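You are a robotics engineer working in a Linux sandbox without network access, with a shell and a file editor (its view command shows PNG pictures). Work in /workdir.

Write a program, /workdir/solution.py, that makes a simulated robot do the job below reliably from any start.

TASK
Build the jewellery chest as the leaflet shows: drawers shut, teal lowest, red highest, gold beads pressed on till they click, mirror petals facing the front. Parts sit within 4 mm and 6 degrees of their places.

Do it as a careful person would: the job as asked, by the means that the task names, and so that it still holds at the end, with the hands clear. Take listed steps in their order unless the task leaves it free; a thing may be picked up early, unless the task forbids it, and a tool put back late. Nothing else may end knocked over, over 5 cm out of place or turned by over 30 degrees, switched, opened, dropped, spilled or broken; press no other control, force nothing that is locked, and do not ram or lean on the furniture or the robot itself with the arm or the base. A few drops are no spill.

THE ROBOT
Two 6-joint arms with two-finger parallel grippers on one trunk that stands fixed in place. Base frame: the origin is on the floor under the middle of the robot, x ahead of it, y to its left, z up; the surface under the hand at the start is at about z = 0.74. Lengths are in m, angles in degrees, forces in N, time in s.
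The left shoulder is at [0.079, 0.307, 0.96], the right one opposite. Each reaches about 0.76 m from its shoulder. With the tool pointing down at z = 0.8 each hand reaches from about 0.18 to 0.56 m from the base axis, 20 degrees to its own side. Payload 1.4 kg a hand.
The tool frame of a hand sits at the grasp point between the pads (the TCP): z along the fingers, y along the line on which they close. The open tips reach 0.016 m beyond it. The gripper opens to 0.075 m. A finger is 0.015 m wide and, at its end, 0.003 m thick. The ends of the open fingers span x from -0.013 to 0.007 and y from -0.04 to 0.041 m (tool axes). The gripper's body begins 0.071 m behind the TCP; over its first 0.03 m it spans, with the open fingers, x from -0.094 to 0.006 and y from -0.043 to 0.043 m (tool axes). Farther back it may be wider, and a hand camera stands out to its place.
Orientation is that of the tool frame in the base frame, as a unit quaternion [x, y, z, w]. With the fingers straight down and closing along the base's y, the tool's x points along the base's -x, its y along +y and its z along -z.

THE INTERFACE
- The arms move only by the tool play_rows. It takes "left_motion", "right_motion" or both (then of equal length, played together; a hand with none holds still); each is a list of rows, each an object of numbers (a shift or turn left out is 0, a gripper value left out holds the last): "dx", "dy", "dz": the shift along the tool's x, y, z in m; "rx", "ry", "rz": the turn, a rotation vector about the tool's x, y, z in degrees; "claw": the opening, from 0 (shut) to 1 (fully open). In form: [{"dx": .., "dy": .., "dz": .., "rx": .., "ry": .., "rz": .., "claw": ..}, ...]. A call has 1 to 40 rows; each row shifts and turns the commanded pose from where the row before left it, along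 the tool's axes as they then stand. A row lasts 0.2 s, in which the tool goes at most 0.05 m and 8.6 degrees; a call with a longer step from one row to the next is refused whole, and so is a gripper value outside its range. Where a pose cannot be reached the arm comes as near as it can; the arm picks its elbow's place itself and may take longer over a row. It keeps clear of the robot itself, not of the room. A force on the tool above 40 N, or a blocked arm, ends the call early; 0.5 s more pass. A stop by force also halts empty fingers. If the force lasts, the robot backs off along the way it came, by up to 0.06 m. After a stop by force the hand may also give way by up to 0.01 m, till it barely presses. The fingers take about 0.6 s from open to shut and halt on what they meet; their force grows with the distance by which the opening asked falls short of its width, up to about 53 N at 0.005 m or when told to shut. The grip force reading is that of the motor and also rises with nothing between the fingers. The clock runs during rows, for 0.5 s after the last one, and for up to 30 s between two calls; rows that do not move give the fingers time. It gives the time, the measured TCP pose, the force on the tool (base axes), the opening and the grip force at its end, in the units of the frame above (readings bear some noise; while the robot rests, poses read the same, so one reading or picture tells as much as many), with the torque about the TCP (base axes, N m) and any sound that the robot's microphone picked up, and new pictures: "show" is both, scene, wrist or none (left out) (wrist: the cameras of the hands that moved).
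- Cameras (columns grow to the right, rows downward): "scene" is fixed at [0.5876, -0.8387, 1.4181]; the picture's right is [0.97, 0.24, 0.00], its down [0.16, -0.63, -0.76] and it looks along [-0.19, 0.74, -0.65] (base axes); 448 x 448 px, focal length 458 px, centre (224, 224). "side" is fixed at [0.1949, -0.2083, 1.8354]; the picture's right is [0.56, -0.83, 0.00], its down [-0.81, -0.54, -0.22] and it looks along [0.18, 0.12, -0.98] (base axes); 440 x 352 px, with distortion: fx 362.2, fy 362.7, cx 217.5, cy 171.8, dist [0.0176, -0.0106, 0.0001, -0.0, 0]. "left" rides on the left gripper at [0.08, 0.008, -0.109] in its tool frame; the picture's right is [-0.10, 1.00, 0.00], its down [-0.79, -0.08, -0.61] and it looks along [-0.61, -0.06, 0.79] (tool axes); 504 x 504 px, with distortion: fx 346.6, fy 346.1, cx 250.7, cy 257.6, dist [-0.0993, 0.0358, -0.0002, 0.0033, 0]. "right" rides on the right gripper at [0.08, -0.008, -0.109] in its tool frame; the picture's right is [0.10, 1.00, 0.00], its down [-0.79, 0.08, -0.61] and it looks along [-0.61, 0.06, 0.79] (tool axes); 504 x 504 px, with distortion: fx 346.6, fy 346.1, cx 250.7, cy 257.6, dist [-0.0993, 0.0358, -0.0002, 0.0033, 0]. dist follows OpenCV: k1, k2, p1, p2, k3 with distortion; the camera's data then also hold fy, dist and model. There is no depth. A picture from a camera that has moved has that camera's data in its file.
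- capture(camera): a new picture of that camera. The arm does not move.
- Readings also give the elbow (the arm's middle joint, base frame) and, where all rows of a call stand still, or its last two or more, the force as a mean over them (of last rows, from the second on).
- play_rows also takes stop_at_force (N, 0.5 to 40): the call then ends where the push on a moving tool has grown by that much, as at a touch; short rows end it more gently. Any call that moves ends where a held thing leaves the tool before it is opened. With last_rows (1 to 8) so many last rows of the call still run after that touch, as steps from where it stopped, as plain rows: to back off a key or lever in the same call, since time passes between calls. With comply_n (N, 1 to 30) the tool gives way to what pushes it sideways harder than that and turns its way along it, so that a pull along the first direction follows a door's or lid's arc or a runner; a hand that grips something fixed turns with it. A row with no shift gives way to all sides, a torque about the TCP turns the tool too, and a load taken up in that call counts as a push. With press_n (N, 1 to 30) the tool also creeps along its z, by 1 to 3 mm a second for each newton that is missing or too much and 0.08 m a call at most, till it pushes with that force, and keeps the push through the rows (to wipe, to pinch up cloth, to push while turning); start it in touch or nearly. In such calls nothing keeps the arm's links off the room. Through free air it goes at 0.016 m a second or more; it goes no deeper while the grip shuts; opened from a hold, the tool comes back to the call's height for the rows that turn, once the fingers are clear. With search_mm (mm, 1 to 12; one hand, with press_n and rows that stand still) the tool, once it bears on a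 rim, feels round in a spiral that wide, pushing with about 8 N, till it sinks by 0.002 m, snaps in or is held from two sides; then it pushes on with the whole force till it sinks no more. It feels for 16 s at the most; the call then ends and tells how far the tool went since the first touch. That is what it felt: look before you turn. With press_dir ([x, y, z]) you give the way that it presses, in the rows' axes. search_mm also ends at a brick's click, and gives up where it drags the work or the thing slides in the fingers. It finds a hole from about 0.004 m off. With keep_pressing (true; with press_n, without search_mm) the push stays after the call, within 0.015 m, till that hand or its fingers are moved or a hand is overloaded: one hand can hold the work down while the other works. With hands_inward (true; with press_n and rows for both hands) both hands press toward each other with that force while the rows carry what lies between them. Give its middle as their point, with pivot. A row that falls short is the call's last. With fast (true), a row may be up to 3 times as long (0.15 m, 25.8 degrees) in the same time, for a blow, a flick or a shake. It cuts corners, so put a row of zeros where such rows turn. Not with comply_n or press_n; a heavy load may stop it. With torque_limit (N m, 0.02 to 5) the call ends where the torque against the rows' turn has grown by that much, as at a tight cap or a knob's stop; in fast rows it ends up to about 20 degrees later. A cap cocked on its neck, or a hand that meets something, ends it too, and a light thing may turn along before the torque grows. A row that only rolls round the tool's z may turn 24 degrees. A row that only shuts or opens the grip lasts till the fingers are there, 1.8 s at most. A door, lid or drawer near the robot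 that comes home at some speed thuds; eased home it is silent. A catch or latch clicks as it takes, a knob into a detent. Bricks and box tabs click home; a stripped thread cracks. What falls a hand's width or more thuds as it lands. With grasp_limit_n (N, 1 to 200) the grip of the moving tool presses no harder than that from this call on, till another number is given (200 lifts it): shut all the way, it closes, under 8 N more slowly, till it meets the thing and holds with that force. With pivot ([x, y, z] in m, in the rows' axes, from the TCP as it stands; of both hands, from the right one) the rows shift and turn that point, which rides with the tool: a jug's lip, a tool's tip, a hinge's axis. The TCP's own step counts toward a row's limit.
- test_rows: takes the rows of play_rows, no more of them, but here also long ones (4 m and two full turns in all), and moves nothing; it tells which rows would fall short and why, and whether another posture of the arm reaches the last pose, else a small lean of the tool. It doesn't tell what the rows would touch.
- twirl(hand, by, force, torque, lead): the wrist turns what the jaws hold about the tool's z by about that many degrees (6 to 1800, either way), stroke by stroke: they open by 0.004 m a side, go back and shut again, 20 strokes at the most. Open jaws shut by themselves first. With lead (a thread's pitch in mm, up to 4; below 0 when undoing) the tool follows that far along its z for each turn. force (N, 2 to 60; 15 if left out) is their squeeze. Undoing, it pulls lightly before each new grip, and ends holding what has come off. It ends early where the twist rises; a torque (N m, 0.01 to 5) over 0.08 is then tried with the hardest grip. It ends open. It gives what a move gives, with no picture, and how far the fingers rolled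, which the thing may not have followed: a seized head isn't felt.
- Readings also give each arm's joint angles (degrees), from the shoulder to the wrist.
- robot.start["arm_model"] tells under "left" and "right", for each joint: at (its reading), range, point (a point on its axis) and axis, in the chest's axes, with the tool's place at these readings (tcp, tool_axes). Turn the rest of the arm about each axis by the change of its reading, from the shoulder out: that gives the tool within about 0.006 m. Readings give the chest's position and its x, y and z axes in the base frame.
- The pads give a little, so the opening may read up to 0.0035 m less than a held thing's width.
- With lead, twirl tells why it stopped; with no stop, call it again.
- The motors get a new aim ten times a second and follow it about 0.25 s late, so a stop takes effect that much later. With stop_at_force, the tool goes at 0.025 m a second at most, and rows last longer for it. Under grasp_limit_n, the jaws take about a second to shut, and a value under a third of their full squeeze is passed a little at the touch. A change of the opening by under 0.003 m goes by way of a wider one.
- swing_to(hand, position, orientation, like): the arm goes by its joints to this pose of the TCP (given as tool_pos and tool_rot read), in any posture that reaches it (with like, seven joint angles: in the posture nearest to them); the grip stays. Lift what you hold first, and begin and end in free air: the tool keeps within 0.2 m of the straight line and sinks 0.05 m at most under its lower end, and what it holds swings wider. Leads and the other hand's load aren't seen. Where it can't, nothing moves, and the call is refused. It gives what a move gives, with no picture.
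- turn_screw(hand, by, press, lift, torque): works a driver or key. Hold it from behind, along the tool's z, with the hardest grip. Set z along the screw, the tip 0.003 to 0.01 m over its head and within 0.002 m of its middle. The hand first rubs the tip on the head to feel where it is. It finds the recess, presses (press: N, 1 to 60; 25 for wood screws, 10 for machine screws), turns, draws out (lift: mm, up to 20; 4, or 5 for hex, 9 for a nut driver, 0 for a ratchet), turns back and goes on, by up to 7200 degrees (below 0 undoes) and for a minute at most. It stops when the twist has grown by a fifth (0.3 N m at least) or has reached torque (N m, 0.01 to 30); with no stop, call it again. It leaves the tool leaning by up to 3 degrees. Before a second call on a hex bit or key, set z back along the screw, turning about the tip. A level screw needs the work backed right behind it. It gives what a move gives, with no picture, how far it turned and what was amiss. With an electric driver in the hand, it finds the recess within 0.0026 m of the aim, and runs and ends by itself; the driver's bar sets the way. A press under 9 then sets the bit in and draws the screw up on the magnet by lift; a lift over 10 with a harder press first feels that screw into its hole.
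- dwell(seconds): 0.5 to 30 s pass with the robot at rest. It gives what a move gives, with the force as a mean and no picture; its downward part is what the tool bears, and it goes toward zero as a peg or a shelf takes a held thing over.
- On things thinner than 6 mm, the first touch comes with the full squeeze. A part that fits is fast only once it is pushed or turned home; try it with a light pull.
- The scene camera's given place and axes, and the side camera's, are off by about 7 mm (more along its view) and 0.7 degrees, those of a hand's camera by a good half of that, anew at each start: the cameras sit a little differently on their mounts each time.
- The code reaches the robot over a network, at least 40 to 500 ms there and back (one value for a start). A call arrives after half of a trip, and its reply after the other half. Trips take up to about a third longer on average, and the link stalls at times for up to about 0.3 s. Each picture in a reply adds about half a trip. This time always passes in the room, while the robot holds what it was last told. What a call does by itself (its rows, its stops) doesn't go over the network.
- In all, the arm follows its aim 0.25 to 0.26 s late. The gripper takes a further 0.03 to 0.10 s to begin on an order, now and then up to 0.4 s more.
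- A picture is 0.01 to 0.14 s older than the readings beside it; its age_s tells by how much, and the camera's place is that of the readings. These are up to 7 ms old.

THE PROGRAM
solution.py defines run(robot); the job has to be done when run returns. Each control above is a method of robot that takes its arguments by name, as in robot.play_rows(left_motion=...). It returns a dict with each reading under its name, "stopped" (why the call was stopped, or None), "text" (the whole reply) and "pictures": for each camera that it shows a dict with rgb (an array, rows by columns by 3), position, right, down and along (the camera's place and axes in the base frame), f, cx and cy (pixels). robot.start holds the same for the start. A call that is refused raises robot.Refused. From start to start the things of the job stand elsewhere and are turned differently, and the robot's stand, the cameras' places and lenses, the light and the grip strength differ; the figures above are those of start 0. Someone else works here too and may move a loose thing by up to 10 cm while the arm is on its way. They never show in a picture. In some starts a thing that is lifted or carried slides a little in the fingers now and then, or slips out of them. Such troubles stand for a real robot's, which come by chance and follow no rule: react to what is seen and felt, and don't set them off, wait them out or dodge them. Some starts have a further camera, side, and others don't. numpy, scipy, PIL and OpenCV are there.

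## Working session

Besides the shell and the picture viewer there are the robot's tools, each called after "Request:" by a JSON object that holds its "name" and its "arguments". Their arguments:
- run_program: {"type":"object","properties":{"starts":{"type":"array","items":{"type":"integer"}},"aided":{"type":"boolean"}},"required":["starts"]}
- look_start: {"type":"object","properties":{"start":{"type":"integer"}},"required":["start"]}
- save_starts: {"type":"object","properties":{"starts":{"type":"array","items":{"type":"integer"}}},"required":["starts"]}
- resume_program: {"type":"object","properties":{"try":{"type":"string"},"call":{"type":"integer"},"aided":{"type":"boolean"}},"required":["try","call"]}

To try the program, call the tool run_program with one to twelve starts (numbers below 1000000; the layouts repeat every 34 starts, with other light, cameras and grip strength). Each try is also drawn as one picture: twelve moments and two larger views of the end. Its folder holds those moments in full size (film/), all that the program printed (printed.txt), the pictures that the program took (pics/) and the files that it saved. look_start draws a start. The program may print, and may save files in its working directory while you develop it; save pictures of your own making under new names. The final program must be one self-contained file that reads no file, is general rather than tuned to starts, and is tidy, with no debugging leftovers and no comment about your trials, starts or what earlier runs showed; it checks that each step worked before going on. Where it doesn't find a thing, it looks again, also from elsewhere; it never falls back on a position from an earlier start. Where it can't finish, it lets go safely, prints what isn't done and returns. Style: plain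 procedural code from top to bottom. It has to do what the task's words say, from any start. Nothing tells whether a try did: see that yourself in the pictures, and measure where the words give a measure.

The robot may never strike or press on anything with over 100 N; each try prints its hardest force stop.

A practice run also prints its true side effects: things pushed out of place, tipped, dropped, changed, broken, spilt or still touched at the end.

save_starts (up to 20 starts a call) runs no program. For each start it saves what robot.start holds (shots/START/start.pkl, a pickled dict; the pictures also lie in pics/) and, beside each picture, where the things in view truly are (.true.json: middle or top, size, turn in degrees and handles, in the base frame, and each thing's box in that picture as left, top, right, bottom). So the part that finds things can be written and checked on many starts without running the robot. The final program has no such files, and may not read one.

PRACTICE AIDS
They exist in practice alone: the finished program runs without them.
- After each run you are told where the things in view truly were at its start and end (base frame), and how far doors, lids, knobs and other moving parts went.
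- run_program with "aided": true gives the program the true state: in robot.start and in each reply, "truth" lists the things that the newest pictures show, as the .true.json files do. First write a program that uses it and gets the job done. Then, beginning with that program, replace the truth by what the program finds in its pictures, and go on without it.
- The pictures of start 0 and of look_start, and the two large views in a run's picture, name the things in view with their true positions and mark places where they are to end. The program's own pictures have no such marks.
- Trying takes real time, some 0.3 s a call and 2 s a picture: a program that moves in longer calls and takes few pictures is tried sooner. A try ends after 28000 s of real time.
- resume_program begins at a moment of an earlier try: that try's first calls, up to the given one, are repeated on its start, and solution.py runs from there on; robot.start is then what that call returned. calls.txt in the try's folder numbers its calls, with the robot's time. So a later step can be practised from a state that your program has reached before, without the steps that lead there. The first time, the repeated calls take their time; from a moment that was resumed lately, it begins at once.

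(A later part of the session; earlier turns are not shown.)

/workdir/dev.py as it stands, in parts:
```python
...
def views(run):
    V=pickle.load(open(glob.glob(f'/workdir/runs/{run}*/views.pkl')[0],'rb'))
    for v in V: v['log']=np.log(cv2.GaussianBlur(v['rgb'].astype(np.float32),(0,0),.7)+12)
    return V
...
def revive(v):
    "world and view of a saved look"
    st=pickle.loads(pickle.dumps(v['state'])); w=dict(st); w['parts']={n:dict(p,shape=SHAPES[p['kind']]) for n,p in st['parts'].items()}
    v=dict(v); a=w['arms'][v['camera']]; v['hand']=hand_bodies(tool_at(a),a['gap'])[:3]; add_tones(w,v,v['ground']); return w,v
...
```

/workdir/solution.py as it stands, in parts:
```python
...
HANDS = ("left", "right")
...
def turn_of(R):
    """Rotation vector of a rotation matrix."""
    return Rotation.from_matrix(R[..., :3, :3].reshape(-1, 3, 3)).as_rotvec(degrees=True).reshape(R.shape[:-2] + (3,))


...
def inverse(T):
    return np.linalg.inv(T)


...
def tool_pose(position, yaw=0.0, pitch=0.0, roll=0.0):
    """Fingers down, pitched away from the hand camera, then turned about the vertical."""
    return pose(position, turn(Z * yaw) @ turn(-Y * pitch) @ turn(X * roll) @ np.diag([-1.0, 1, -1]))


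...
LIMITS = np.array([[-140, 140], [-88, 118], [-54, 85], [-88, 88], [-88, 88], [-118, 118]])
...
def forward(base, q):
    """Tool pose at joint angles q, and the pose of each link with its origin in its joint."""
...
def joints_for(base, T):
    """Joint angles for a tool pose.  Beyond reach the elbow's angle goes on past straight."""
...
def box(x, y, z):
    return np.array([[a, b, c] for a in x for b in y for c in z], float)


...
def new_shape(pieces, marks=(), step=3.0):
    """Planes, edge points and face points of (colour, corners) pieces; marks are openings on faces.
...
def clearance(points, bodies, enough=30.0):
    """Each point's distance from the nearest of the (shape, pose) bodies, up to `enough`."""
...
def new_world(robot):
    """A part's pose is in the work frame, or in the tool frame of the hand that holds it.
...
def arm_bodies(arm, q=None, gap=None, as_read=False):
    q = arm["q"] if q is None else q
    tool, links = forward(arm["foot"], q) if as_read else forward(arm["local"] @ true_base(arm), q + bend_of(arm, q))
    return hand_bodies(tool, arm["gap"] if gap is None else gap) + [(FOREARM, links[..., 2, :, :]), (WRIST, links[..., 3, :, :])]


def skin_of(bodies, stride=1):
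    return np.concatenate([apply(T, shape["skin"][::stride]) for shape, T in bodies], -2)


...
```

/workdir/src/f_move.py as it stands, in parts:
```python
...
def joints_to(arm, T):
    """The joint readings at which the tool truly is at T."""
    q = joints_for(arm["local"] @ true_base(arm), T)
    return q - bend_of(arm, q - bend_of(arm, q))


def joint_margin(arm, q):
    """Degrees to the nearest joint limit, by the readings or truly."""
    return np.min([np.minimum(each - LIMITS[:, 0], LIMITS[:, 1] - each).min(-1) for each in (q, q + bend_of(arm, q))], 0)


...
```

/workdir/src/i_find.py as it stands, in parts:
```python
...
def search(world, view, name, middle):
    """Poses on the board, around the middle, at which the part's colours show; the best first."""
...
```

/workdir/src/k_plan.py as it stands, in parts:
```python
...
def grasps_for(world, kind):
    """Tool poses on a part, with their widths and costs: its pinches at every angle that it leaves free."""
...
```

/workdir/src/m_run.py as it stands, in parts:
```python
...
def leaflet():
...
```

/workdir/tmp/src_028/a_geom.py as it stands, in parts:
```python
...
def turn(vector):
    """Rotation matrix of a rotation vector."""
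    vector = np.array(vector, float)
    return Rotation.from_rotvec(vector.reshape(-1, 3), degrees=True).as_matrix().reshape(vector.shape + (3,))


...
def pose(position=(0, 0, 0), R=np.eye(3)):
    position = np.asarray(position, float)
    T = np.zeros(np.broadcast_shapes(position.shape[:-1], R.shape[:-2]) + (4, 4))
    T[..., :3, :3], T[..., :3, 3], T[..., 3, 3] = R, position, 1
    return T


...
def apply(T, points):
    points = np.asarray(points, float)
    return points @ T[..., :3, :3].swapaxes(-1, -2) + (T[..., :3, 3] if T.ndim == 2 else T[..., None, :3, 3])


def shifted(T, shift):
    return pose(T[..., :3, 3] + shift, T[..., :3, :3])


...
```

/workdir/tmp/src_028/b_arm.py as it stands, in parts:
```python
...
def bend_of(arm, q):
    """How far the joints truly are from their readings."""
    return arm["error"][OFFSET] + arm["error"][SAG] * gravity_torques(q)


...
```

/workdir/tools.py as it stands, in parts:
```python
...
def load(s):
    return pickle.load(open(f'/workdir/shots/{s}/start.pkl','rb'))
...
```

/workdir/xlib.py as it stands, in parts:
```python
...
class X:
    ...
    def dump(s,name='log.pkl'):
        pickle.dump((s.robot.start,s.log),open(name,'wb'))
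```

View /workdir/tmp/a.png

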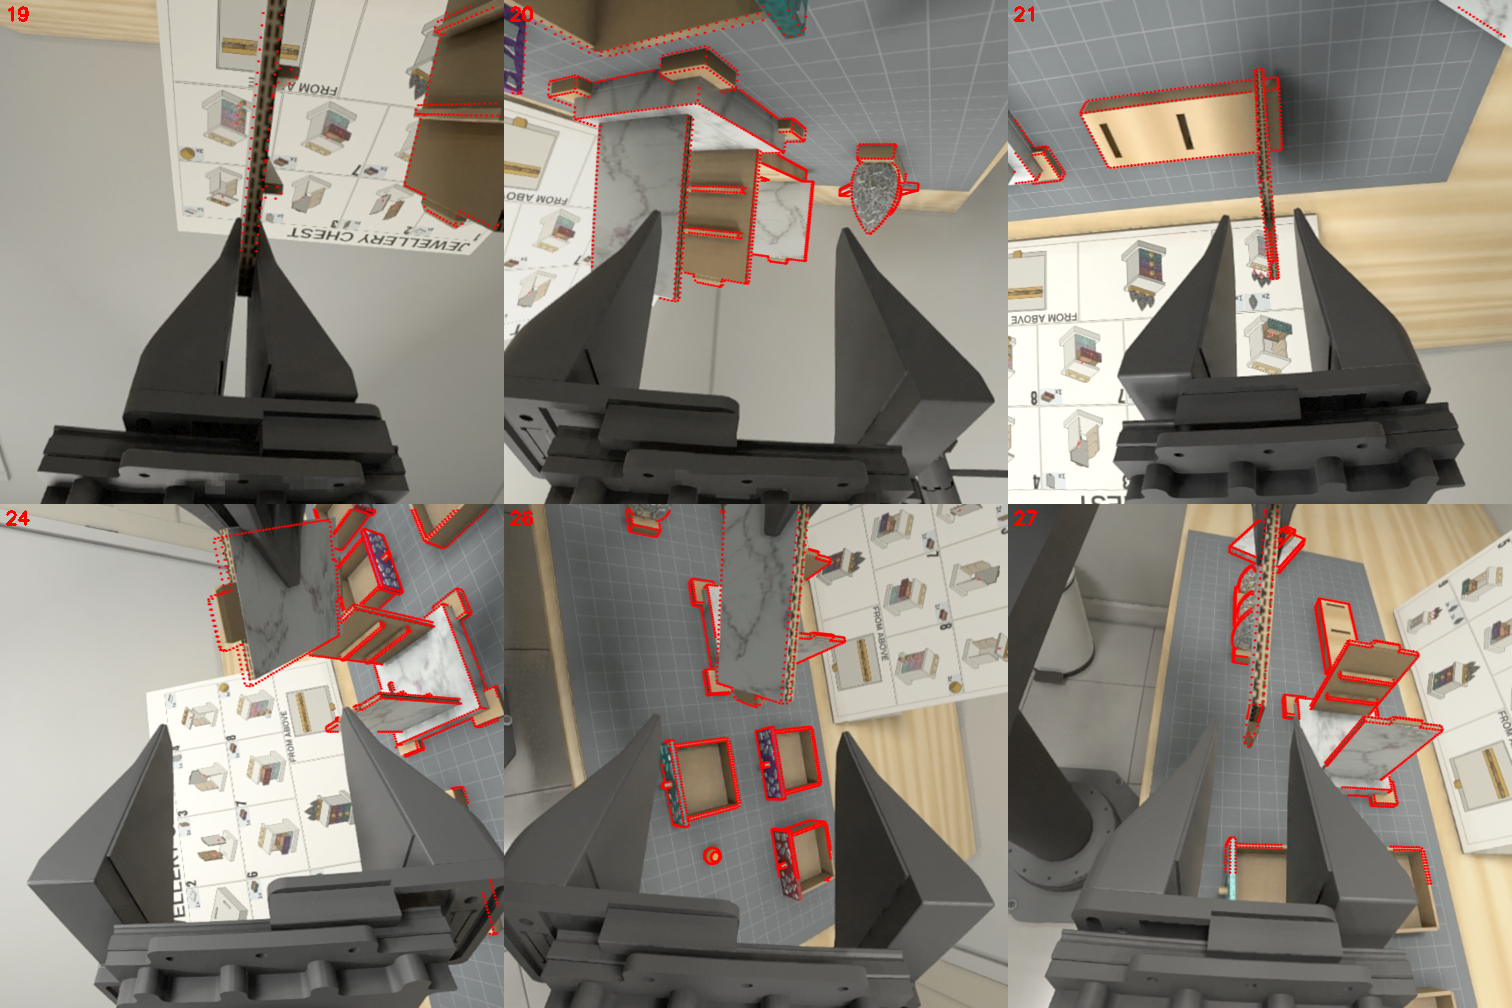

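View /workdir/runs/031_start41/film/10_383s.png

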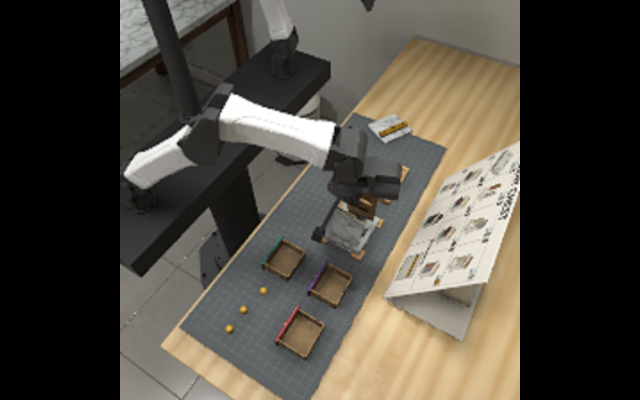

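```bash
cd /workdir && python - <<'E'
exec(open('/workdir/dev.py').read())
V=views('031_start41')
w,v=revive(V[27])
job=leaflet()['back panel']
goal=pose(job['goal'][:3,3],turn(Z*90))
g=grasps_for(w,'back')
arm=w['arms']['right']
for G in g[0]:
    if np.abs(G[:3,3]-(0,0,95)).max()<1.5 and np.abs(G[:3,2]-(0.7,0,-0.7)).max()<0.1:
        T=shifted(goal,37*Z)@G
        q=joints_to(arm,T); print(G.round(1),q,q+bend_of(arm,q),joint_margin(arm,q))
print(arm['error'])
E
sed -n 145,165p runs/031_start41/calls.txt; ls runs/031_start41/pics | tail -5; cat runs/031_start41/printed.txt | head
```

```text
[[-0.7  0.   0.7  0.4]
 [ 0.   1.   0.   0. ]
 [-0.7  0.  -0.7 95.4]
 [ 0.   0.   0.   1. ]] [ 18.48  57.27 -47.09  63.38  43.63 -66.7 ] [ 18.56  58.13 -47.18  62.26  42.26 -64.  ] 6.8202866747365505
[[ 0.7  0.   0.7 -0.4]
 [ 0.  -1.   0.   0. ]
 [ 0.7  0.  -0.7 94.6]
 [ 0.   0.   0.   1. ]] [ 11.67  55.43 -29.66  54.07  45.27 104.24] [ 11.75  56.27 -29.76  52.88  43.88 106.94] 11.064605727625178
[  0.07   0.17  -0.28  -1.28  -1.18   2.69   0.     0.06   0.04   0.43   0.66   0.   -10.93  46.98  -1.04   0.1   -1.17   0.36  -0.82   2.46   3.09   0.02  -0.13  -0.04]
145 360.9 s play_rows
146 361.8 s play_rows
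147 363.3 s play_rows
148 365.7 s play_rows
149 371.3 s play_rows
150 383.2 s play_rows
151 388.5 s play_rows
152 390.2 s play_rows
153 392.9 s play_rows
154 403.1 s play_rows
155 405.4 s play_rows
156 407.1 s play_rows
157 409.7 s play_rows
158 422.2 s play_rows
159 426.7 s play_rows
160 428.5 s play_rows
161 430.4 s play_rows
162 431.5 s play_rows
163 445.2 s play_rows
164 447.7 s play_rows
165 449.8 s play_rows
162_left.png
174_right.json
174_right.png
177_right.json
177_right.png
Not done: back panel, top, teal drawer, purple drawer, red drawer, first bead, second bead, third bead, first short petal, second short petal, tall petal
```

```bash
cd /workdir && for f in runs/02[4-9]*/log.txt runs/03*/log.txt; do if grep -q "put back" $f; then echo == $f; awk '/> put back/{on=1} /> seat back/{on=0} on' $f | grep -v "let_go\|claw\|look#" | cut -c1-110 | head -22; fi; done | head -150
```

```text
== runs/028_start0/log.txt
347 > put back panel T[37 0 22 0 0 90]
 365 stroke r [-0.2 1.2 -0.5 0 0.2 -0.1] 
 365 > take_aim back panel T[37 0 22 0 0 90]
  370 fit 28 plinth [0.3 0.7 0.2 -0.1 0 0.3] 0.81
  370 fit 27 plinth [-0.5 0.4 -0.1 -0.1 0 0.2] 0.95
  370 fit 28 27 back [-0.4 1.4 0.1 -0.9 -0.1 -0.1] 0.95
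 373 stroke r [-0.4 1.1 -1.8 0.2 0.2 0] 
 376 stroke r [-0.7 -0.5 -0.2 0 0.1 -0.2] 
 376 > peck back panel T[37 0 22 0 0 90] arr
  378 stroke r [-0.1 -0.8 -8.5 0.1 0 0]  tip [-0.1 -0.6 -8.5]
  378 pecked [-0.1 -0.6 6.5 0.1 0 0]
 378 shove 7.47
 378   push [0.7 -1.7 -3.8 -0.1 -0.1 -0.1] lead [-2.3 1.9 -8.5 -0.4 0.7 -0.1] F [-3.8, -0.4, 0.1]
 379   push [0.4 -0.1 -6.9 -0.1 -0.1 -0.1] lead [-2.4 1 -9.2 -0.4 0.7 -0.1] F [0.7, 0.4, 1.7]
 380   push [0.6 0.1 -6.9 -0.1 -0.1 -0.1] lead [-2.9 0.9 -12.4 -0.3 0.7 0] F [2.6, 1.3, 3.5]
 381   push [0.3 -0.1 -7.1 -0.2 -0.3 -0.2] lead [-3 1 -16.2 -0.2 1 0.1] F [1.8, 0.4, 5.7]
 382   push [0.5 0 -7.4 -0.2 -0.3 -0.2] lead [-3.4 1 -17.2 -0.1 1.1 0.2] F [3.3, 0.2, 8.3]
== runs/028_start9/log.txt
386 > put back panel T[37 0 22 0 0 90]
 402 stroke r [3.3 0.5 -1.8 -0.3 0 -0.3] 
 404 stroke r [-2.4 0.2 -2.8 0.3 0.6 -0.1] 
 406 stroke r [1.9 -0.1 0.2 -0.1 -0.6 0.1] 
 406 > take_aim back panel T[37 0 22 0 0 90]
  412 fit 27 plinth [0.5 0.3 0 -0.2 0 0.8] 0.68
  412 fit 26 plinth [-0.7 0.3 0.1 0 -0.1 -0.5] 0.78
  412 fit 27 26 back [0.1 3.2 2.9 0.4 -0.1 -0.2] 0.91
 416 stroke r [-0.4 1.3 -0.9 0.1 0 0.3] 
 418 stroke r [-0.1 -0.8 1.8 0.2 0.1 -0.1] 
 420 stroke r [-0.8 -0.6 -1.1 0 0.1 -0.1] 
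 422 stroke r [-0.3 0 -0.7 0 0.2 0.2] 
 422 > peck back panel T[37 0 22 0 0 90] arr
  425 stroke r [0.3 -1.8 -2.3 0.3 -0.3 -0.2]  tip [0.8 -1.2 -2.3]
  427 pecked [0.6 -0.2 10.3 0.4 -0.3 -0.5]
 427 shove 11.34
 428   push [-0.3 -0.4 -5.3 -0.1 -0.1 -0.3] lead [-1.6 0.9 -7.3 -0.3 0.9 0.2] F [2.3, 0.2, 1.6]
 430   push [-0.1 0.6 -8.3 -0.1 -0.2 -0.2] lead [-1.7 0.1 -9.6 -0.3 1 0.2] F [5.2, 0.0, 1.2]
 431   push [-0.3 0.5 -9.3 0 0 -0.1] lead [-1.5 -0.1 -11.7 -0.3 0.8 0.1] F [0.1, -0.1, 2.2]
 432   push [0 0.2 -9.5 0 -0.1 -0.3] lead [-1.9 0 -16.6 -0.3 0.9 0.4] F [1.5, -0.5, 4.6]
 433   push [0 0.1 -9.6 0 -0.1 -0.3] lead [-2 0 -17.7 -0.3 0.9 0.5] F [2.3, -0.2, 4.7]
== runs/030_start34/log.txt
321 > put back panel T[37 0 22 0 0 90]
 339 stroke r [3.3 2 -1.2 0.3 -0.7 0.1] 
 341 stroke r [1.9 0.5 -0.9 0.1 -0.5 0] 
 341 > take_aim back panel T[37 0 22 0 0 90]
  348 fit 27 plinth [0.9 0.4 0.1 -0.1 0 0.3] 0.69
  348 fit 26 plinth [-0.1 0 -0.1 0 -0.1 -0.5] 0.67
  348 fit 27 26 back [-0.5 2.7 0 1.1 0 -0.2] 0.77
 353 stroke r [1.7 0 2.3 -0.1 -0.3 0.1] 
 355 stroke r [1.8 0.6 -1.3 0.2 -0.6 0.2] 
 356 stroke r [1.5 -0.4 0.5 -0.1 -0.7 0.1] 
 358 stroke r [1.5 0.4 0.2 0 -0.4 0.2] 
 360 stroke r [1.4 0.8 1.1 0.2 -0.6 0.1] 
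 360 > peck back panel T[37 0 22 0 0 90] arr
  362 stroke r [1.9 1 -1.1 0.3 -0.7 0]  tip [3.3 1.7 -1.1]
  362 > rub right [0 0 -1] -3
  367 stroke r [-3.8 -0.7 -1.3 0.2 0.3 -0.6]  tip [-4.4 -0.3 -1.3]
  367 > rub right [0 0 -1] -3
  373 stroke r [-3.8 0.1 -1 0.4 1.2 -0.6]  tip [-6.1 0.9 -0.9]
  373 > rub right [0 0 -1] -3
  378 stroke r [-1.2 -0.1 -0.9 0.4 1.6 -0.3]  tip [-4.3 0.7 -0.9]
  378 > rub right [0 0 -1] -3
  381 pecked [-3.8 0 13.6 0.6 1.4 -0.8]
== runs/030_start36/log.txt
330 > put back panel T[37 0 22 0 0 90]
 348 stroke r [1.7 1 7 0.2 -0.9 0.2] 
 349 stroke r [2.5 1.3 0.8 0.1 -0.6 0] 
 349 > take_aim back panel T[37 0 22 0 0 90]
  355 fit 26 plinth [1.3 0.2 0 0 0 0.4] 0.60
  355 fit 25 plinth [-0.1 0.2 -0.1 0 0 -0.2] 0.60
  355 fit 26 25 back [-0.4 -0.1 0.9 0.5 0.1 -0.3] 0.86
 359 stroke r [2.7 -1.1 -0.1 0.1 -0.8 0] 
 361 stroke r [1.5 -0.3 0.7 -0.2 -0.5 -0.2] 
 363 stroke r [0.7 -0.2 1.7 -0.3 -0.4 0.3] 
 364 stroke r [0.7 0.2 -0.8 0 -0.6 0.1] 
 366 stroke r [0.7 0.2 0.6 -0.1 -0.4 -0.1] 
 366 > peck back panel T[37 0 22 0 0 90] arr
  368 stroke r [-0.6 0.4 -2.6 0.5 0.7 -0.5]  tip [-2 1.4 -2.6]
  368 > rub right [0 0 -1] -3
  370 pecked [-2.1 1.1 0.2 0.3 0.6 -0.3]
 370 > drive back panel T[37 0 22 0 0 90]
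  370 shove 2.24
  371   push [0.7 -0.5 -0.4 0.1 0.1 -0.4] lead [-2.5 1 -12.5 -0.5 0.6 0.2] F [2.6, -0.6, 6.4]
  372   push [0.3 -0.5 -0.4 0.1 -0.3 -0.5] lead [-2.6 1.1 -16.9 -0.6 0.9 0.5] F [3.4, -0.7, 7.2]
  373   push [0.4 -0.5 -0.5 0.1 -0.2 -0.3] lead [-2.8 1.3 -17.8 -0.6 0.9 0.4] F [-1.6, -0.4, 4.7]
== runs/030_start41/log.txt
393 > put back panel T[37 0 22 0 0 -90]
 406 stroke r [1.8 0.1 0.3 0 -0.7 0.1] 
 406 > take_aim back panel T[37 0 22 0 0 -90]
  412 fit 31 plinth [1.3 -0.1 -0.2 0 0 0.4] 0.61
  412 fit 30 plinth [0.1 -0.4 0 0.1 0 0.5] 0.80
  412 fit 31 30 back [-0.5 0.2 0.9 -0.2 0.2 -0.4] 0.83
 416 stroke r [-0.1 0.7 1.5 0.1 0 -0.2] 
 418 stroke r [-0.7 -0.5 -0.3 -0.2 0 0] 
 418 > peck back panel T[37 0 22 0 0 -90] arr
  420 stroke r [-0.7 0.3 0.7 0.2 0.5 -0.3]  tip [-1.7 0.7 0.7]
  420 > rub right [0 0 -1] -3
  423 pecked [0 0.8 1.2 0.2 0.1 -0.2]
 423 > drive back panel T[37 0 22 0 0 -90]
  423 shove 3.22
  424   push [-0.3 0.2 -0.7 0 0 0] lead [-1.5 0.1 -12.3 -0.5 0.6 -0.2] F [2.7, -0.2, 5.5]
  424   push [-0.2 0.3 -1.1 -0.1 0.1 0] lead [-1.7 -0.1 -16.6 -0.4 0.6 -0.2] F [0.9, -0.9, 5.4]
  426   push [-0.1 0.3 -1.1 -0.1 0.1 0] lead [-1.8 -0.2 -18.1 -0.4 0.5 -0.2] F [1.6, -0.7, 5.1]
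== runs/030_start42/log.txt
391 > put back panel T[37 0 22 0 0 90]
 406 stroke r [0.4 1.2 -1 0.2 0.2 -0.2] 
 406 > take_aim back panel T[37 0 22 0 0 90]
  412 fit 33 plinth [1.1 0.9 0.2 -0.1 0.1 -0.2] 0.66
  412 fit 32 plinth [-0.1 0.3 0.1 0.1 -0.1 -0.2] 0.81
  412 fit 33 32 back [0.1 3.5 1.4 0.2 -0.3 -0.3] 0.90
 416 stroke r [0.5 2.4 -1.9 0.1 0 -0.1] 
 419 stroke r [-0.8 -0.1 0 0.1 0.1 0] 
 419 > peck back panel T[37 0 22 0 0 90] arr
  421 stroke r [0.1 0.6 -6 0.1 -0.1 0.1]  tip [0.2 0.9 -6]
  421 pecked [0.2 0.9 9 0.1 -0.1 0.1]
 421 > drive back panel T[37 0 22 0 0 90]
  421 shove 10.98
  422   push [0.5 -0.6 -6 0 0 0] lead [-2.3 0.9 -6.9 -0.5 0.6 -0.2] F [0.3, 0.4, 0.5]
  422   push [0.7 -1 -8.2 0 0 -0.1] lead [-2.9 1.5 -10.7 -0.5 0.6 -0.1] F [1.2, 0.1, 3.8]
  423   push [0.7 -0.5 -8.2 -0.1 0 -0.2] lead [-3.2 1.4 -12.9 -0.4 0.6 0] F [1.8, -0.1, 5.9]
  424   push [0.5 -0.3 -8.6 0.1 -0.3 -0.3] lead [-3.5 1.3 -16.7 -0.6 0.9 0.2] F [1.5, -1.0, 6.3]
  425   push [0 -0.2 -9.1 0.1 -0.3 -0.2] lead [-3.2 1.4 -17.6 -0.6 1.1 0.2] F [-4.1, -2.3, 4.4]
== runs/031_start35/log.txt
251 > put back panel T[37 0 22 0 0 -90]
 264 stroke l [1.6 4.4 -2.8 0.3 0 0.2] 
 265 stroke l [-0.1 0.6 1 0.3 -0.3 0.1] 
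 265 > take_aim back panel T[37 0 22 0 0 -90]
  273 fit 23 plinth [-0.2 0.8 0.7 -0.1 0 0.8] 0.56
  273 fit 22 plinth [-0.4 -0.3 0 0 -0.1 0] 0.79
  273 fit 23 22 back [0 3.3 -0.2 0.3 0.1 0.1] 0.95
 277 stroke l [1.3 0.2 -0.6 0.3 -0.1 0.2] 
 280 stroke l [-1.8 -1 0.7 -0.1 0.2 0] 
 282 stroke l [-1.5 -0.4 -0.7 -0.1 0.4 0] 
 285 stroke l [-2.2 -0.8 -4.2 -0.1 0.2 -0.1] 
 287 stroke l [-0.3 0.3 0.8 -0.2 0 -0.3] 
 287 > peck back panel T[37 0 22 0 0 -90] arr
  289 stroke l [-0.8 -0.7 -0.7 -0.2 0.4 0.3]  tip [-1.6 -1.1 -0.7]
  289 > rub left [0 0 -1] -3
  294 stroke l [-0.2 -0.4 -7.4 -0.1 0.1 0.1]  tip [-0.4 -0.6 -7.4]
  294 pecked [-0.1 -0.7 7.6 -0.1 0.1 0.1]
 294 > drive back panel T[37 0 22 0 0 -90]
  294 shove 9.57
  295   push [-0.2 0.1 -4.9 0 0 0] lead [-1.5 -0.1 -8.3 0.6 0.5 0.3] F [0.3, 0.0, 0.5]
  296   push [-0.1 -0.2 -7.9 0 -0.2 0.1] lead [-1.6 0.2 -10.3 0.6 0.6 0.2] F [0.9, 0.6, 3.3]
  296   push [0 -0.2 -8 0 -0.1 0.1] lead [-1.7 0.3 -13.3 0.6 0.7 0.2] F [-0.8, 1.9, 2.4]
== runs/031_start36/log.txt
293 > put back panel T[37 0 22 0 0 90]
 310 stroke r [0.1 -0.8 3.1 0.2 -1 0.1] 
 312 stroke r [1.1 0.3 1.4 0 -0.2 0.2] 
 312 > take_aim back panel T[37 0 22 0 0 90]
```

```bash
cd /workdir && grep -rh "test_rows" runs/*/solution.py | head -3; grep -h "meet the robot" runs/031*/log.txt runs/030*/log.txt | cut -c1-330 | head -5
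cat > tmp/probe.py <<'E'
import pickle
def run(robot):
    world=new_world(robot); rng=np.random.default_rng(0); out=[]
    shelf=new_shape([("hand",box((-200,160),(-420,420),(790,860)))],step=100)
    while len(out)<220:
        hand=HANDS[len(out)%2]; arm=world['arms'][hand]; s=1 if hand=='left' else -1
        y=s*rng.uniform(20,340); z=rng.uniform(755,880)
        R=(turn(Z*(rng.uniform(-35,35)-s*(300-abs(y))/8))@turn(-Y*rng.uniform(0,80))@tool_pose((0,0,0))[:3,:3]@turn(Z*rng.normal()*35))
        xs=np.arange(480,200,-5.); T=pose(np.c_[xs,0*xs+y,0*xs+z],R); q=joints_for(arm['foot'],T)
        c=clearance(skin_of(arm_bodies(arm,q,30,as_read=True)),[(shelf,np.eye(4))],200).min(-1)
        k=np.nonzero((c<62)&(c>-5))[0][:20]
        if len(k)<8 or c[k[0]]<50 or c[k[-1]]>15: continue
        if np.minimum(q[k]-LIMITS[:,0],LIMITS[:,1]-q[k]).min()<0: continue
        way=np.vstack([np.linspace(arm['q'],q[k[0]],7)[:-1],q[k]])
        poses=forward(arm['foot'],way)[0]
        rows=[dict(zip(("dx","dy","dz","rx","ry","rz"),map(float,np.r_[st[:3,3]/1000,turn_of(st)]))) for st in inverse(poses[:-1])@poses[1:]]
        try: r=robot.test_rows(**{hand+'_motion':rows}); txt=r['text']
        except robot.Refused as e: txt='REF '+str(e)
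        out.append((hand,way,c[k],txt,arm['foot']))
        if len(out)<4: print(c[k].round(),txt[:700])
    pickle.dump(out,open('probe.pkl','wb'))
E
cat src/*.py tmp/probe.py > solution.py
```

```text
    r=robot.test_rows(right_motion=[dict(dx=-0.5)]); print(r)
        try: r=robot.test_rows(**rows)['text']
            try: t=robot.test_rows(right_motion=rows)['text']
  585 !! None ["left hand out of reach, approached as far as the arm can: row 2 (row 2: the arm would meet the robot's body; short by 0.004 m and 0.0 degrees)"] [-70.1 43 12.3 4.8 53.7 -53.8] [-20.5 -14.8 -0.2 75.4 0.4 -0.9]
 483 !! None ["right hand out of reach, approached as far as the arm can: row 1 (row 1: the arm would meet the robot's body; short by 0.008 m and 1.0 degrees)"] [-23.4 30.9 -26.9 55.2 -27.6 37.3] [9.6 -1.7 68.5 -10.2 -5.3 8.3]
 498 !! None ["right hand out of reach, approached as far as the arm can: row 2 (row 2: the arm would meet the robot's body; short by 0.006 m and 0.0 degrees)"] [19.6 -15 0 74.9 -0.3 -0.4] [8.4 -2.2 67.6 -8.5 -4.1 7]
 511 !! None ["right hand out of reach, approached as far as the arm can: row 2 (row 2: the arm would meet the robot's body; short by 0.006 m and 0.0 degrees)"] [19.7 -15 0.1 74.9 -0.3 -0.3] [8.9 -2.1 67.7 -8.8 -4.8 7.4]
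```

Request:
{"name": "run_program", "arguments": {"starts": [0]}}

```text
start 0: the program ran to its end; ended at 24 s after 220 calls; force stops 0; side effects: none; picture: runs/032_start0/film.png
truly, at the start (base frame, m): chest side panel middle [0.53, -0.018, 0.816], turned 0.0 degrees; chest side panel middle [0.53, 0.04, 0.816], turned 0.0 degrees; chest back panel middle [0.53, 0.101, 0.816], turned 0.0 degrees; marble chest top middle [0.409, 0.253, 0.759], turned -28.0 degrees; teal chest drawer middle [0.403, -0.315, 0.765], turned -90.0 degrees; purple chest drawer middle [0.533, -0.315, 0.765], turned -90.0 degrees; red chest drawer middle [0.533, -0.445, 0.765], turned -90.0 degrees; tall crest petal middle [0.391, -0.016, 0.791], turned 0.0 degrees; short crest petal middle [0.39, 0.042, 0.779], turned 0.0 degrees; short crest petal middle [0.39, 0.1, 0.779], turned 0.0 degrees; gold drawer bead middle [0.395, -0.415, 0.755], turned -90.0 degrees; gold drawer bead middle [0.389, -0.456, 0.755], turned -72.0 degrees; gold drawer bead middle [0.395, -0.515, 0.755], turned -90.0 degrees; grey project board middle [0.455, -0.15, 0.753], turned -90.0 degrees; marble chest plinth middle [0.503, -0.15, 0.759], turned -90.0 degrees
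truly, at the end (base frame, m): chest side panel middle [0.53, -0.018, 0.816], turned 0.0 degrees; chest side panel middle [0.53, 0.04, 0.816], turned 0.0 degrees; chest back panel middle [0.53, 0.101, 0.816], turned 0.0 degrees; marble chest top middle [0.409, 0.253, 0.759], turned -28.0 degrees; teal chest drawer middle [0.403, -0.315, 0.765], turned -90.0 degrees; purple chest drawer middle [0.533, -0.315, 0.765], turned -90.0 degrees; red chest drawer middle [0.533, -0.445, 0.765], turned -90.0 degrees; tall crest petal middle [0.391, -0.016, 0.791], turned 0.0 degrees; short crest petal middle [0.39, 0.042, 0.779], turned 0.0 degrees; short crest petal middle [0.39, 0.1, 0.779], turned 0.0 degrees; gold drawer bead middle [0.395, -0.415, 0.755], turned -90.0 degrees; gold drawer bead middle [0.389, -0.456, 0.755], turned -72.0 degrees; gold drawer bead middle [0.395, -0.515, 0.755], turned -90.0 degrees; grey project board middle [0.455, -0.15, 0.753], turned -90.0 degrees; marble chest plinth middle [0.503, -0.15, 0.759], turned -90.0 degrees
[59. 54. 49. 44. 39. 34. 29. 24. 20. 15. 10.  5.  0. -5.] left hand would fall short: row 19 (row 19: the arm would meet the robot's body; short by 0.006 m and 0.0 degrees; no clear posture reaches the last pose from here; it does with the tool turned by [-14.0, 6.0, 0.0] degrees about the base axes)
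[59. 54. 49. 44. 39. 34. 29. 24. 19. 14.  9.  4.  0. -0.] every row is in reach
[58. 53. 48. 43. 38. 33. 28. 23. 18. 13. 11.  9.  6.  6.  4.  1. -2. -4.] every row is in reach
```

```bash
cd /workdir && cat > tmp/t40.py <<'E'
exec(open('/workdir/dev.py').read())
import re
O=pickle.load(open('runs/032_start0/probe.pkl','rb'))
D=[]
for hand,way,c,txt,foot in O:
    m=re.search(r'row (\d+)',txt)
    if txt.startswith('every'): D.append((hand,way[-1],c[-1],False,foot)); continue
    if 'body' not in txt: print(txt[:150]); continue
    k=int(m.group(1))-6
    D.append((hand,way[6+max(k,0)],c[max(k,0)],True,foot))
print(np.sort([d[2] for d in D if d[3]]).round())
print(np.sort([d[2] for d in D if not d[3]]).round())
for d in sorted([d for d in D if d[3]],key=lambda d:-d[2])[:25]:
    T=forward(d[4],d[1])[0]; print(d[0],round(d[2]),d[1].round(),T[:3,3].round(),apply(T,box((-94,),(-44,44),(-70,))).round().ravel())
E
python tmp/t40.py
```

```text
[-5. -5. -5. -4. -4. -4. -3. -3. -3. -2. -2. -2. -1.  1.  1.  1.  1.  2.  3.  7.  8.  9.  9. 10. 12. 12. 12. 12. 12. 13. 13. 13. 13. 14. 14. 14. 14. 14. 14. 14. 14. 14. 15. 15. 15. 15. 15. 15. 16.
 17.]
[-5. -5. -5. -5. -5. -5. -5. -5. -5. -5. -5. -5. -5. -5. -4. -4. -4. -4. -4. -4. -4. -4. -4. -4. -4. -4. -4. -4. -4. -4. -4. -4. -4. -4. -4. -4. -4. -4. -4. -4. -3. -3. -3. -3. -3. -3. -3. -3. -3.
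 -3. -3. -3. -3. -3. -3. -3. -3. -3. -3. -3. -2. -2. -2. -2. -2. -2. -2. -2. -2. -2. -2. -2. -2. -2. -2. -2. -2. -2. -2. -1. -1. -1. -1. -1. -1. -1. -1. -1. -1. -1. -1. -1. -1. -1. -1. -1. -1. -1.
 -1. -1. -1. -1. -1. -1. -1. -1. -1. -1. -1. -1. -1. -1. -1. -0. -0. -0. -0. -0. -0. -0.  0.  0.  1.  2.  3.  3.  3.  3.  4.  4.  5.  5.  5.  6.  6.  6.  6.  6.  7.  7.  8.  8.  8.  9.  9.  9.  9.
 11. 11. 11. 11. 12. 12. 13. 13. 13. 13. 13. 13. 13. 14. 14. 14. 14. 14. 14. 14. 14. 15. 15.]
right 17 [ 31. -32.  72.  31. -17. 101.] [ 230. -209.  842.] [ 185. -304.  910.  263. -277.  942.]
right 16 [ 64.  18.  25.  39.   1. -24.] [210. -25. 841.] [253.  59. 923. 165.  61. 920.]
left 15 [-45. -14.  64.  21.   0.  36.] [225. 174. 831.] [178.  93. 913. 263. 109. 931.]
left 15 [-34.   4.  66.  16.   1.  56.] [225. 238. 774.] [177. 146. 843. 264. 146. 849.]
left 15 [-50.  -8.  57.  29.   5.  31.] [220. 169. 836.] [178.  76. 909. 263.  92. 925.]
left 15 [  2.  -3.  68.  21.   2. -65.] [225. 272. 785.] [295. 340. 863. 214. 373. 857.]
left 15 [-36. -28.  71.  26.  -0.  64.] [230. 223. 837.] [150. 153. 904. 232. 141. 932.]
left 15 [-52.   9.  44.  34.   1.  22.] [215. 133. 820.] [195.  32. 891. 280.  57. 895.]
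right 14 [-14. -44.  73.  38.  -3.  56.] [ 215. -312.  852.] [ 176. -403.  928.  254. -372.  954.]
left 14 [ 27. -14.  60.  43.   0. -49.] [205. 336. 843.] [269. 416. 914. 184. 437. 913.]
left 14 [  0. -23.  73.  28.   8. -93.] [235. 279. 816.] [256. 364. 905. 170. 360. 885.]
left 14 [ -5. -19.  65.  39.   1. -66.] [210. 249. 836.] [286. 310. 914. 210. 353. 906.]
left 14 [-45.  11.  52.  26.  -0.  31.] [220. 173. 787.] [200.  72. 858. 285.  94. 859.]
right 14 [ 59.   2.  46.  30.  -3. -29.] [ 215. -105.  837.] [251. -24. 926. 164. -19. 913.]
right 14 [ 58.  -2.  58.   7.  -5. -49.] [245. -91. 827.] [234. -18. 928. 155. -36. 894.]
left 14 [-58.   3.  55.   7.   2.  42.] [240.  77. 815.] [162.  17. 893. 246.   8. 919.]
left 14 [-61.  -4.  52.  30.  12.  38.] [220. 134. 847.] [146.  51. 905. 229.  40. 930.]
left 13 [-77.   0.  48.  28.  33.  10.] [210.  91. 868.] [142.  -4. 914. 213.  10. 964.]
right 13 [ 22. -46.  82.  19.   4. -71.] [ 245. -255.  837.] [ 235. -185.  941.  159. -185.  896.]
right 13 [47. 15. 46. 27.  0. -6.] [ 215. -138.  788.] [305. -91. 861. 235. -38. 861.]
right 13 [ 63.   2.  51.   9.  -8. -13.] [225. -47. 837.] [260.  -4. 949. 179.  24. 929.]
right 12 [ 58.  18.  54. -11.  -1. -41.] [255. -46. 768.] [258.  16. 877. 175.   8. 848.]
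left 12 [ -54.    4.   51.   22.   12. -112.] [230.  58. 818.] [291. 120. 908. 219. 164. 883.]
left 12 [-46.   6.  67. -10.  -3.  61.] [265. 133. 778.] [175.  82. 849. 255.  62. 881.]
right 12 [ 58.  10.  46.  16.  -2. -16.] [230. -68. 811.] [282. -12. 910. 199.  15. 899.]
```

```bash
cd /workdir && cat >> tmp/t40.py <<'E'
shelf=new_shape([("hand",box((-200,160),(-420,420),(790,860)))],step=100)
def parts(foot,q):
    arm={'foot':foot,'q':q,'gap':30}
    B=arm_bodies(arm,q,30,as_read=True); c=[clearance(skin_of([b]),[(shelf,np.eye(4))],200) for b in B]
    i=int(np.argmin([x.min() for x in c])); return np.array([x.min() for x in c]).round(), i, B[i][0]['skin'][c[i].argmin()].round(), apply(B[i][1],B[i][0]['skin'][c[i].argmin()]).round()
print('refused')
for d in sorted([d for d in D if d[3]],key=lambda d:-d[2])[::2]: print(*parts(d[4],d[1]))
print('accepted')
for d in sorted([d for d in D if not d[3]],key=lambda d:d[2])[:130:4]: print(*parts(d[4],d[1]))
feet={d[0]:d[4] for d in D}
print(feet['left'].round(1))
for h,q in (('left',[-70.1,43,12.3,4.8,53.7,-53.8]),('right',[9.6,-1.7,68.5,-10.2,-5.3,8.3]),('right',[8.4,-2.2,67.6,-8.5,-4.1,7])): print(*parts(feet[h],np.array(q)))
E
python tmp/t40.py | tail -n +31
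```

```text
right 12 [ 58.  10.  46.  16.  -2. -16.] [230. -68. 811.] [282. -12. 910. 199.  15. 899.]
refused
[ 19.  17.  57.  44. 163.  99.] 1 [  6. -22. -55.] [ 173. -209.  877.]
[ 17.  15.  64.  34. 160.  96.] 1 [  6. -22. -55.] [175. 186. 873.]
[ 26.  15.  62.  57. 167. 104.] 1 [  6. -21. -47.] [175. 173. 875.]
[ 18.  15.  52.  48. 160.  96.] 1 [-58. -20. -42.] [173. 181. 875.]
[ 31.  14.  48.  50. 176. 111.] 1 [  6. -18. -37.] [ 170. -312.  874.]
[ 14.  70.  19.  40. 145.  81.] 0 [-70.  44. -60.] [174. 338. 873.]
[ 14.  21.  72.  25. 121.  59.] 0 [  8. -44. -82.] [174. 171. 868.]
[ 14.  53.  16.  52. 144.  80.] 0 [-43.  44. -60.] [174. -80. 874.]
[ 32.  14.  48.  75. 171. 107.] 1 [-49. -16. -35.] [174.  91. 873.]
[ 13.  56.  17.  31. 138.  78.] 0 [-29.  44. -60.] [ 173. -244.  872.]
[ 16.  57.  13.  14. 157.  94.] 2 [  6.  22. -55.] [171. -60. 873.]
[ 12.  61.  18.  37. 145.  81.] 0 [  8.  44. -60.] [172.  75. 862.]
[ 12.  70.  20.  14. 143.  78.] 0 [  8.  44. -71.] [172. -79. 871.]
[10. 68. 26. 58. 94. 23.] 0 [-94.  44. -82.] [ 170. -194.  841.]
[  9.  23.  72.   9. 126.  63.] 3 [ 104.  -20. -130.] [169. 255. 867.]
[ 16.  68.  22.   7. 106.  41.] 3 [ 104.   20. -101.] [ 147. -402.  867.]
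[ 28.  99. 105.   2.  79.  14.] 3 [  90.  -20. -130.] [ 162. -117.  788.]
[  7.  67.  22.   1. 116.  64.] 3 [ 104.   20. -130.] [ 161. -228.  846.]
[ 30.  90. 109.   1.  85.  22.] 3 [  97.  -13. -130.] [ 161. -191.  790.]
[ 28. 107. 101.  -2.  83.  18.] 3 [ 104.  -11. -130.] [158. -92. 792.]
[13. 20. 63. -2. 95. 30.] 3 [ 104.  -20. -101.] [138. 273. 858.]
[ 83. 105. 112.  -3. 115.  73.] 3 [ 104.  -20. -116.] [157. 162. 854.]
[  6. 104. 111.  -4.  57.  12.] 3 [ 104.   11. -130.] [156. 234. 796.]
[ 25. 105.  83.  -4.  73.  15.] 3 [  84.   20. -130.] [ 156. -132.  796.]
[13. 68. 20. -5. 95. 33.] 3 [ 104.   20. -101.] [155. 192. 852.]
accepted
[ 60.  80. 109.  -5. 128.  64.] 3 [ 104.  -20. -127.] [150. 381. 855.]
[ 73. 102.  97.  -5. 147.  83.] 3 [ 104.   13. -108.] [152. -39. 855.]
[ 60.  91.  74.  -5. 148.  85.] 3 [ 104.  -20. -101.] [153. 241. 855.]
[ 65. 118. 102.  -5. 104.  53.] 3 [ 104.   20. -130.] [155. -66. 832.]
[ 65.  91.  82.  -4. 167. 105.] 3 [ 104.   20. -101.] [156. 142. 856.]
[ 32.  45.  87.  -4. 114.  48.] 3 [ 104.  -20. -104.] [156. 201. 849.]
[ 60. 105. 110.  -4. 124.  66.] 3 [ 104.   20. -130.] [ 156. -249.  851.]
[ 71.  99. 116.  -4. 118.  71.] 3 [ 104.  -20. -130.] [156. 295. 847.]
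[ 51.  70.  96.  -4. 134.  84.] 3 [ 104.  -20. -116.] [151. 357. 856.]
[ 42.  96.  61.  -4. 130.  89.] 3 [ 104.   20. -130.] [ 156. -133.  851.]
[ 47. 116.  93.  -3.  98.  47.] 3 [ 104.   20. -130.] [ 157. -289.  819.]
[ 69. 121. 104.  -3.  87.  66.] 3 [ 104.   20. -130.] [ 157. -199.  833.]
[ 70. 120. 110.  -3.  89.  71.] 3 [ 104.   20. -130.] [157. 337. 826.]
[ 74.  99. 105.  -3. 135.  90.] 3 [ 104.   20. -130.] [152.  84. 857.]
[ 54. 114. 109.  -3. 100.  59.] 3 [ 104.   20. -130.] [157. 187. 845.]
[ 61.  98. 114.  -2. 116.  63.] 3 [ 104.  -20. -127.] [151. 318. 858.]
[ 67. 122. 104.  -2.  77.  55.] 3 [ 104.   20. -130.] [ 158. -168.  819.]
[ 35.  94. 119.  -2.  78.  34.] 3 [ 104.  -20. -130.] [ 158. -120.  807.]
[ 57. 120. 112.  -2. 104.  51.] 3 [ 104.   20. -130.] [ 158. -302.  849.]
[ 61. 105. 116.  -2. 116.  63.] 3 [ 104.  -20. -130.] [158. 131. 830.]
[ 29. 119. 116.  -1.  12.   9.] 3 [ 104.   20. -130.] [159. -52. 793.]
[ 26.  84.  46.  -1. 106.  62.] 3 [ 104.   20. -130.] [ 159. -214.  831.]
[ 77. 114. 120.  -1.  97.  76.] 3 [ 104.  -20. -130.] [159. 292. 837.]
[ 47. 112.  80.  -1. 104.  51.] 3 [ 104.   20. -130.] [ 159. -360.  819.]
[ 48.  84.  61.  -1. 142.  77.] 3 [ 104.  -20. -101.] [152. 204. 859.]
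[ 60. 121.  96.  -1.  81.  57.] 3 [ 104.   20. -130.] [ 159. -160.  813.]
[ 40.  86. 117.  -1.  88.  43.] 3 [ 104.  -20. -130.] [159. 318. 832.]
[ 21. 102.  64.  -1.  85.  22.] 3 [ 104.   20. -130.] [159. 181. 804.]
[ 69. 116. 123.  -1. 113.  70.] 3 [ 104.  -20. -130.] [ 159. -342.  845.]
[45. 53. 93. -0. 97. 58.] 3 [ 104.  -20. -104.] [160. 123. 853.]
[ 25. 105.  89.   0.  39.  20.] 3 [  76.   20. -130.] [ 160. -125.  794.]
[ 10.  22.  63.   3. 133.  73.] 3 [ 104.  -20. -101.] [142. 376. 863.]
[ 60.  71.  88.   4. 147.  83.] 3 [ 104.   20. -101.] [149. 290. 864.]
[[  1.   -0.    0.   59.9]
 [  0.    1.    0.  300. ]
 [  0.    0.    1.  960.1]
 [  0.    0.    0.    1. ]]
[ 34. 110. 111.   6.  77.  15.] 3 [  96.   20. -130.] [165. -78. 784.]
[ 80. 119. 119.  -1. 116.  76.] 3 [ 104.  -20. -130.] [ 159. -285.  848.]
[ 82. 121. 121.   1. 120.  79.] 3 [ 104.   20. -130.] [ 161. -249.  853.]
```

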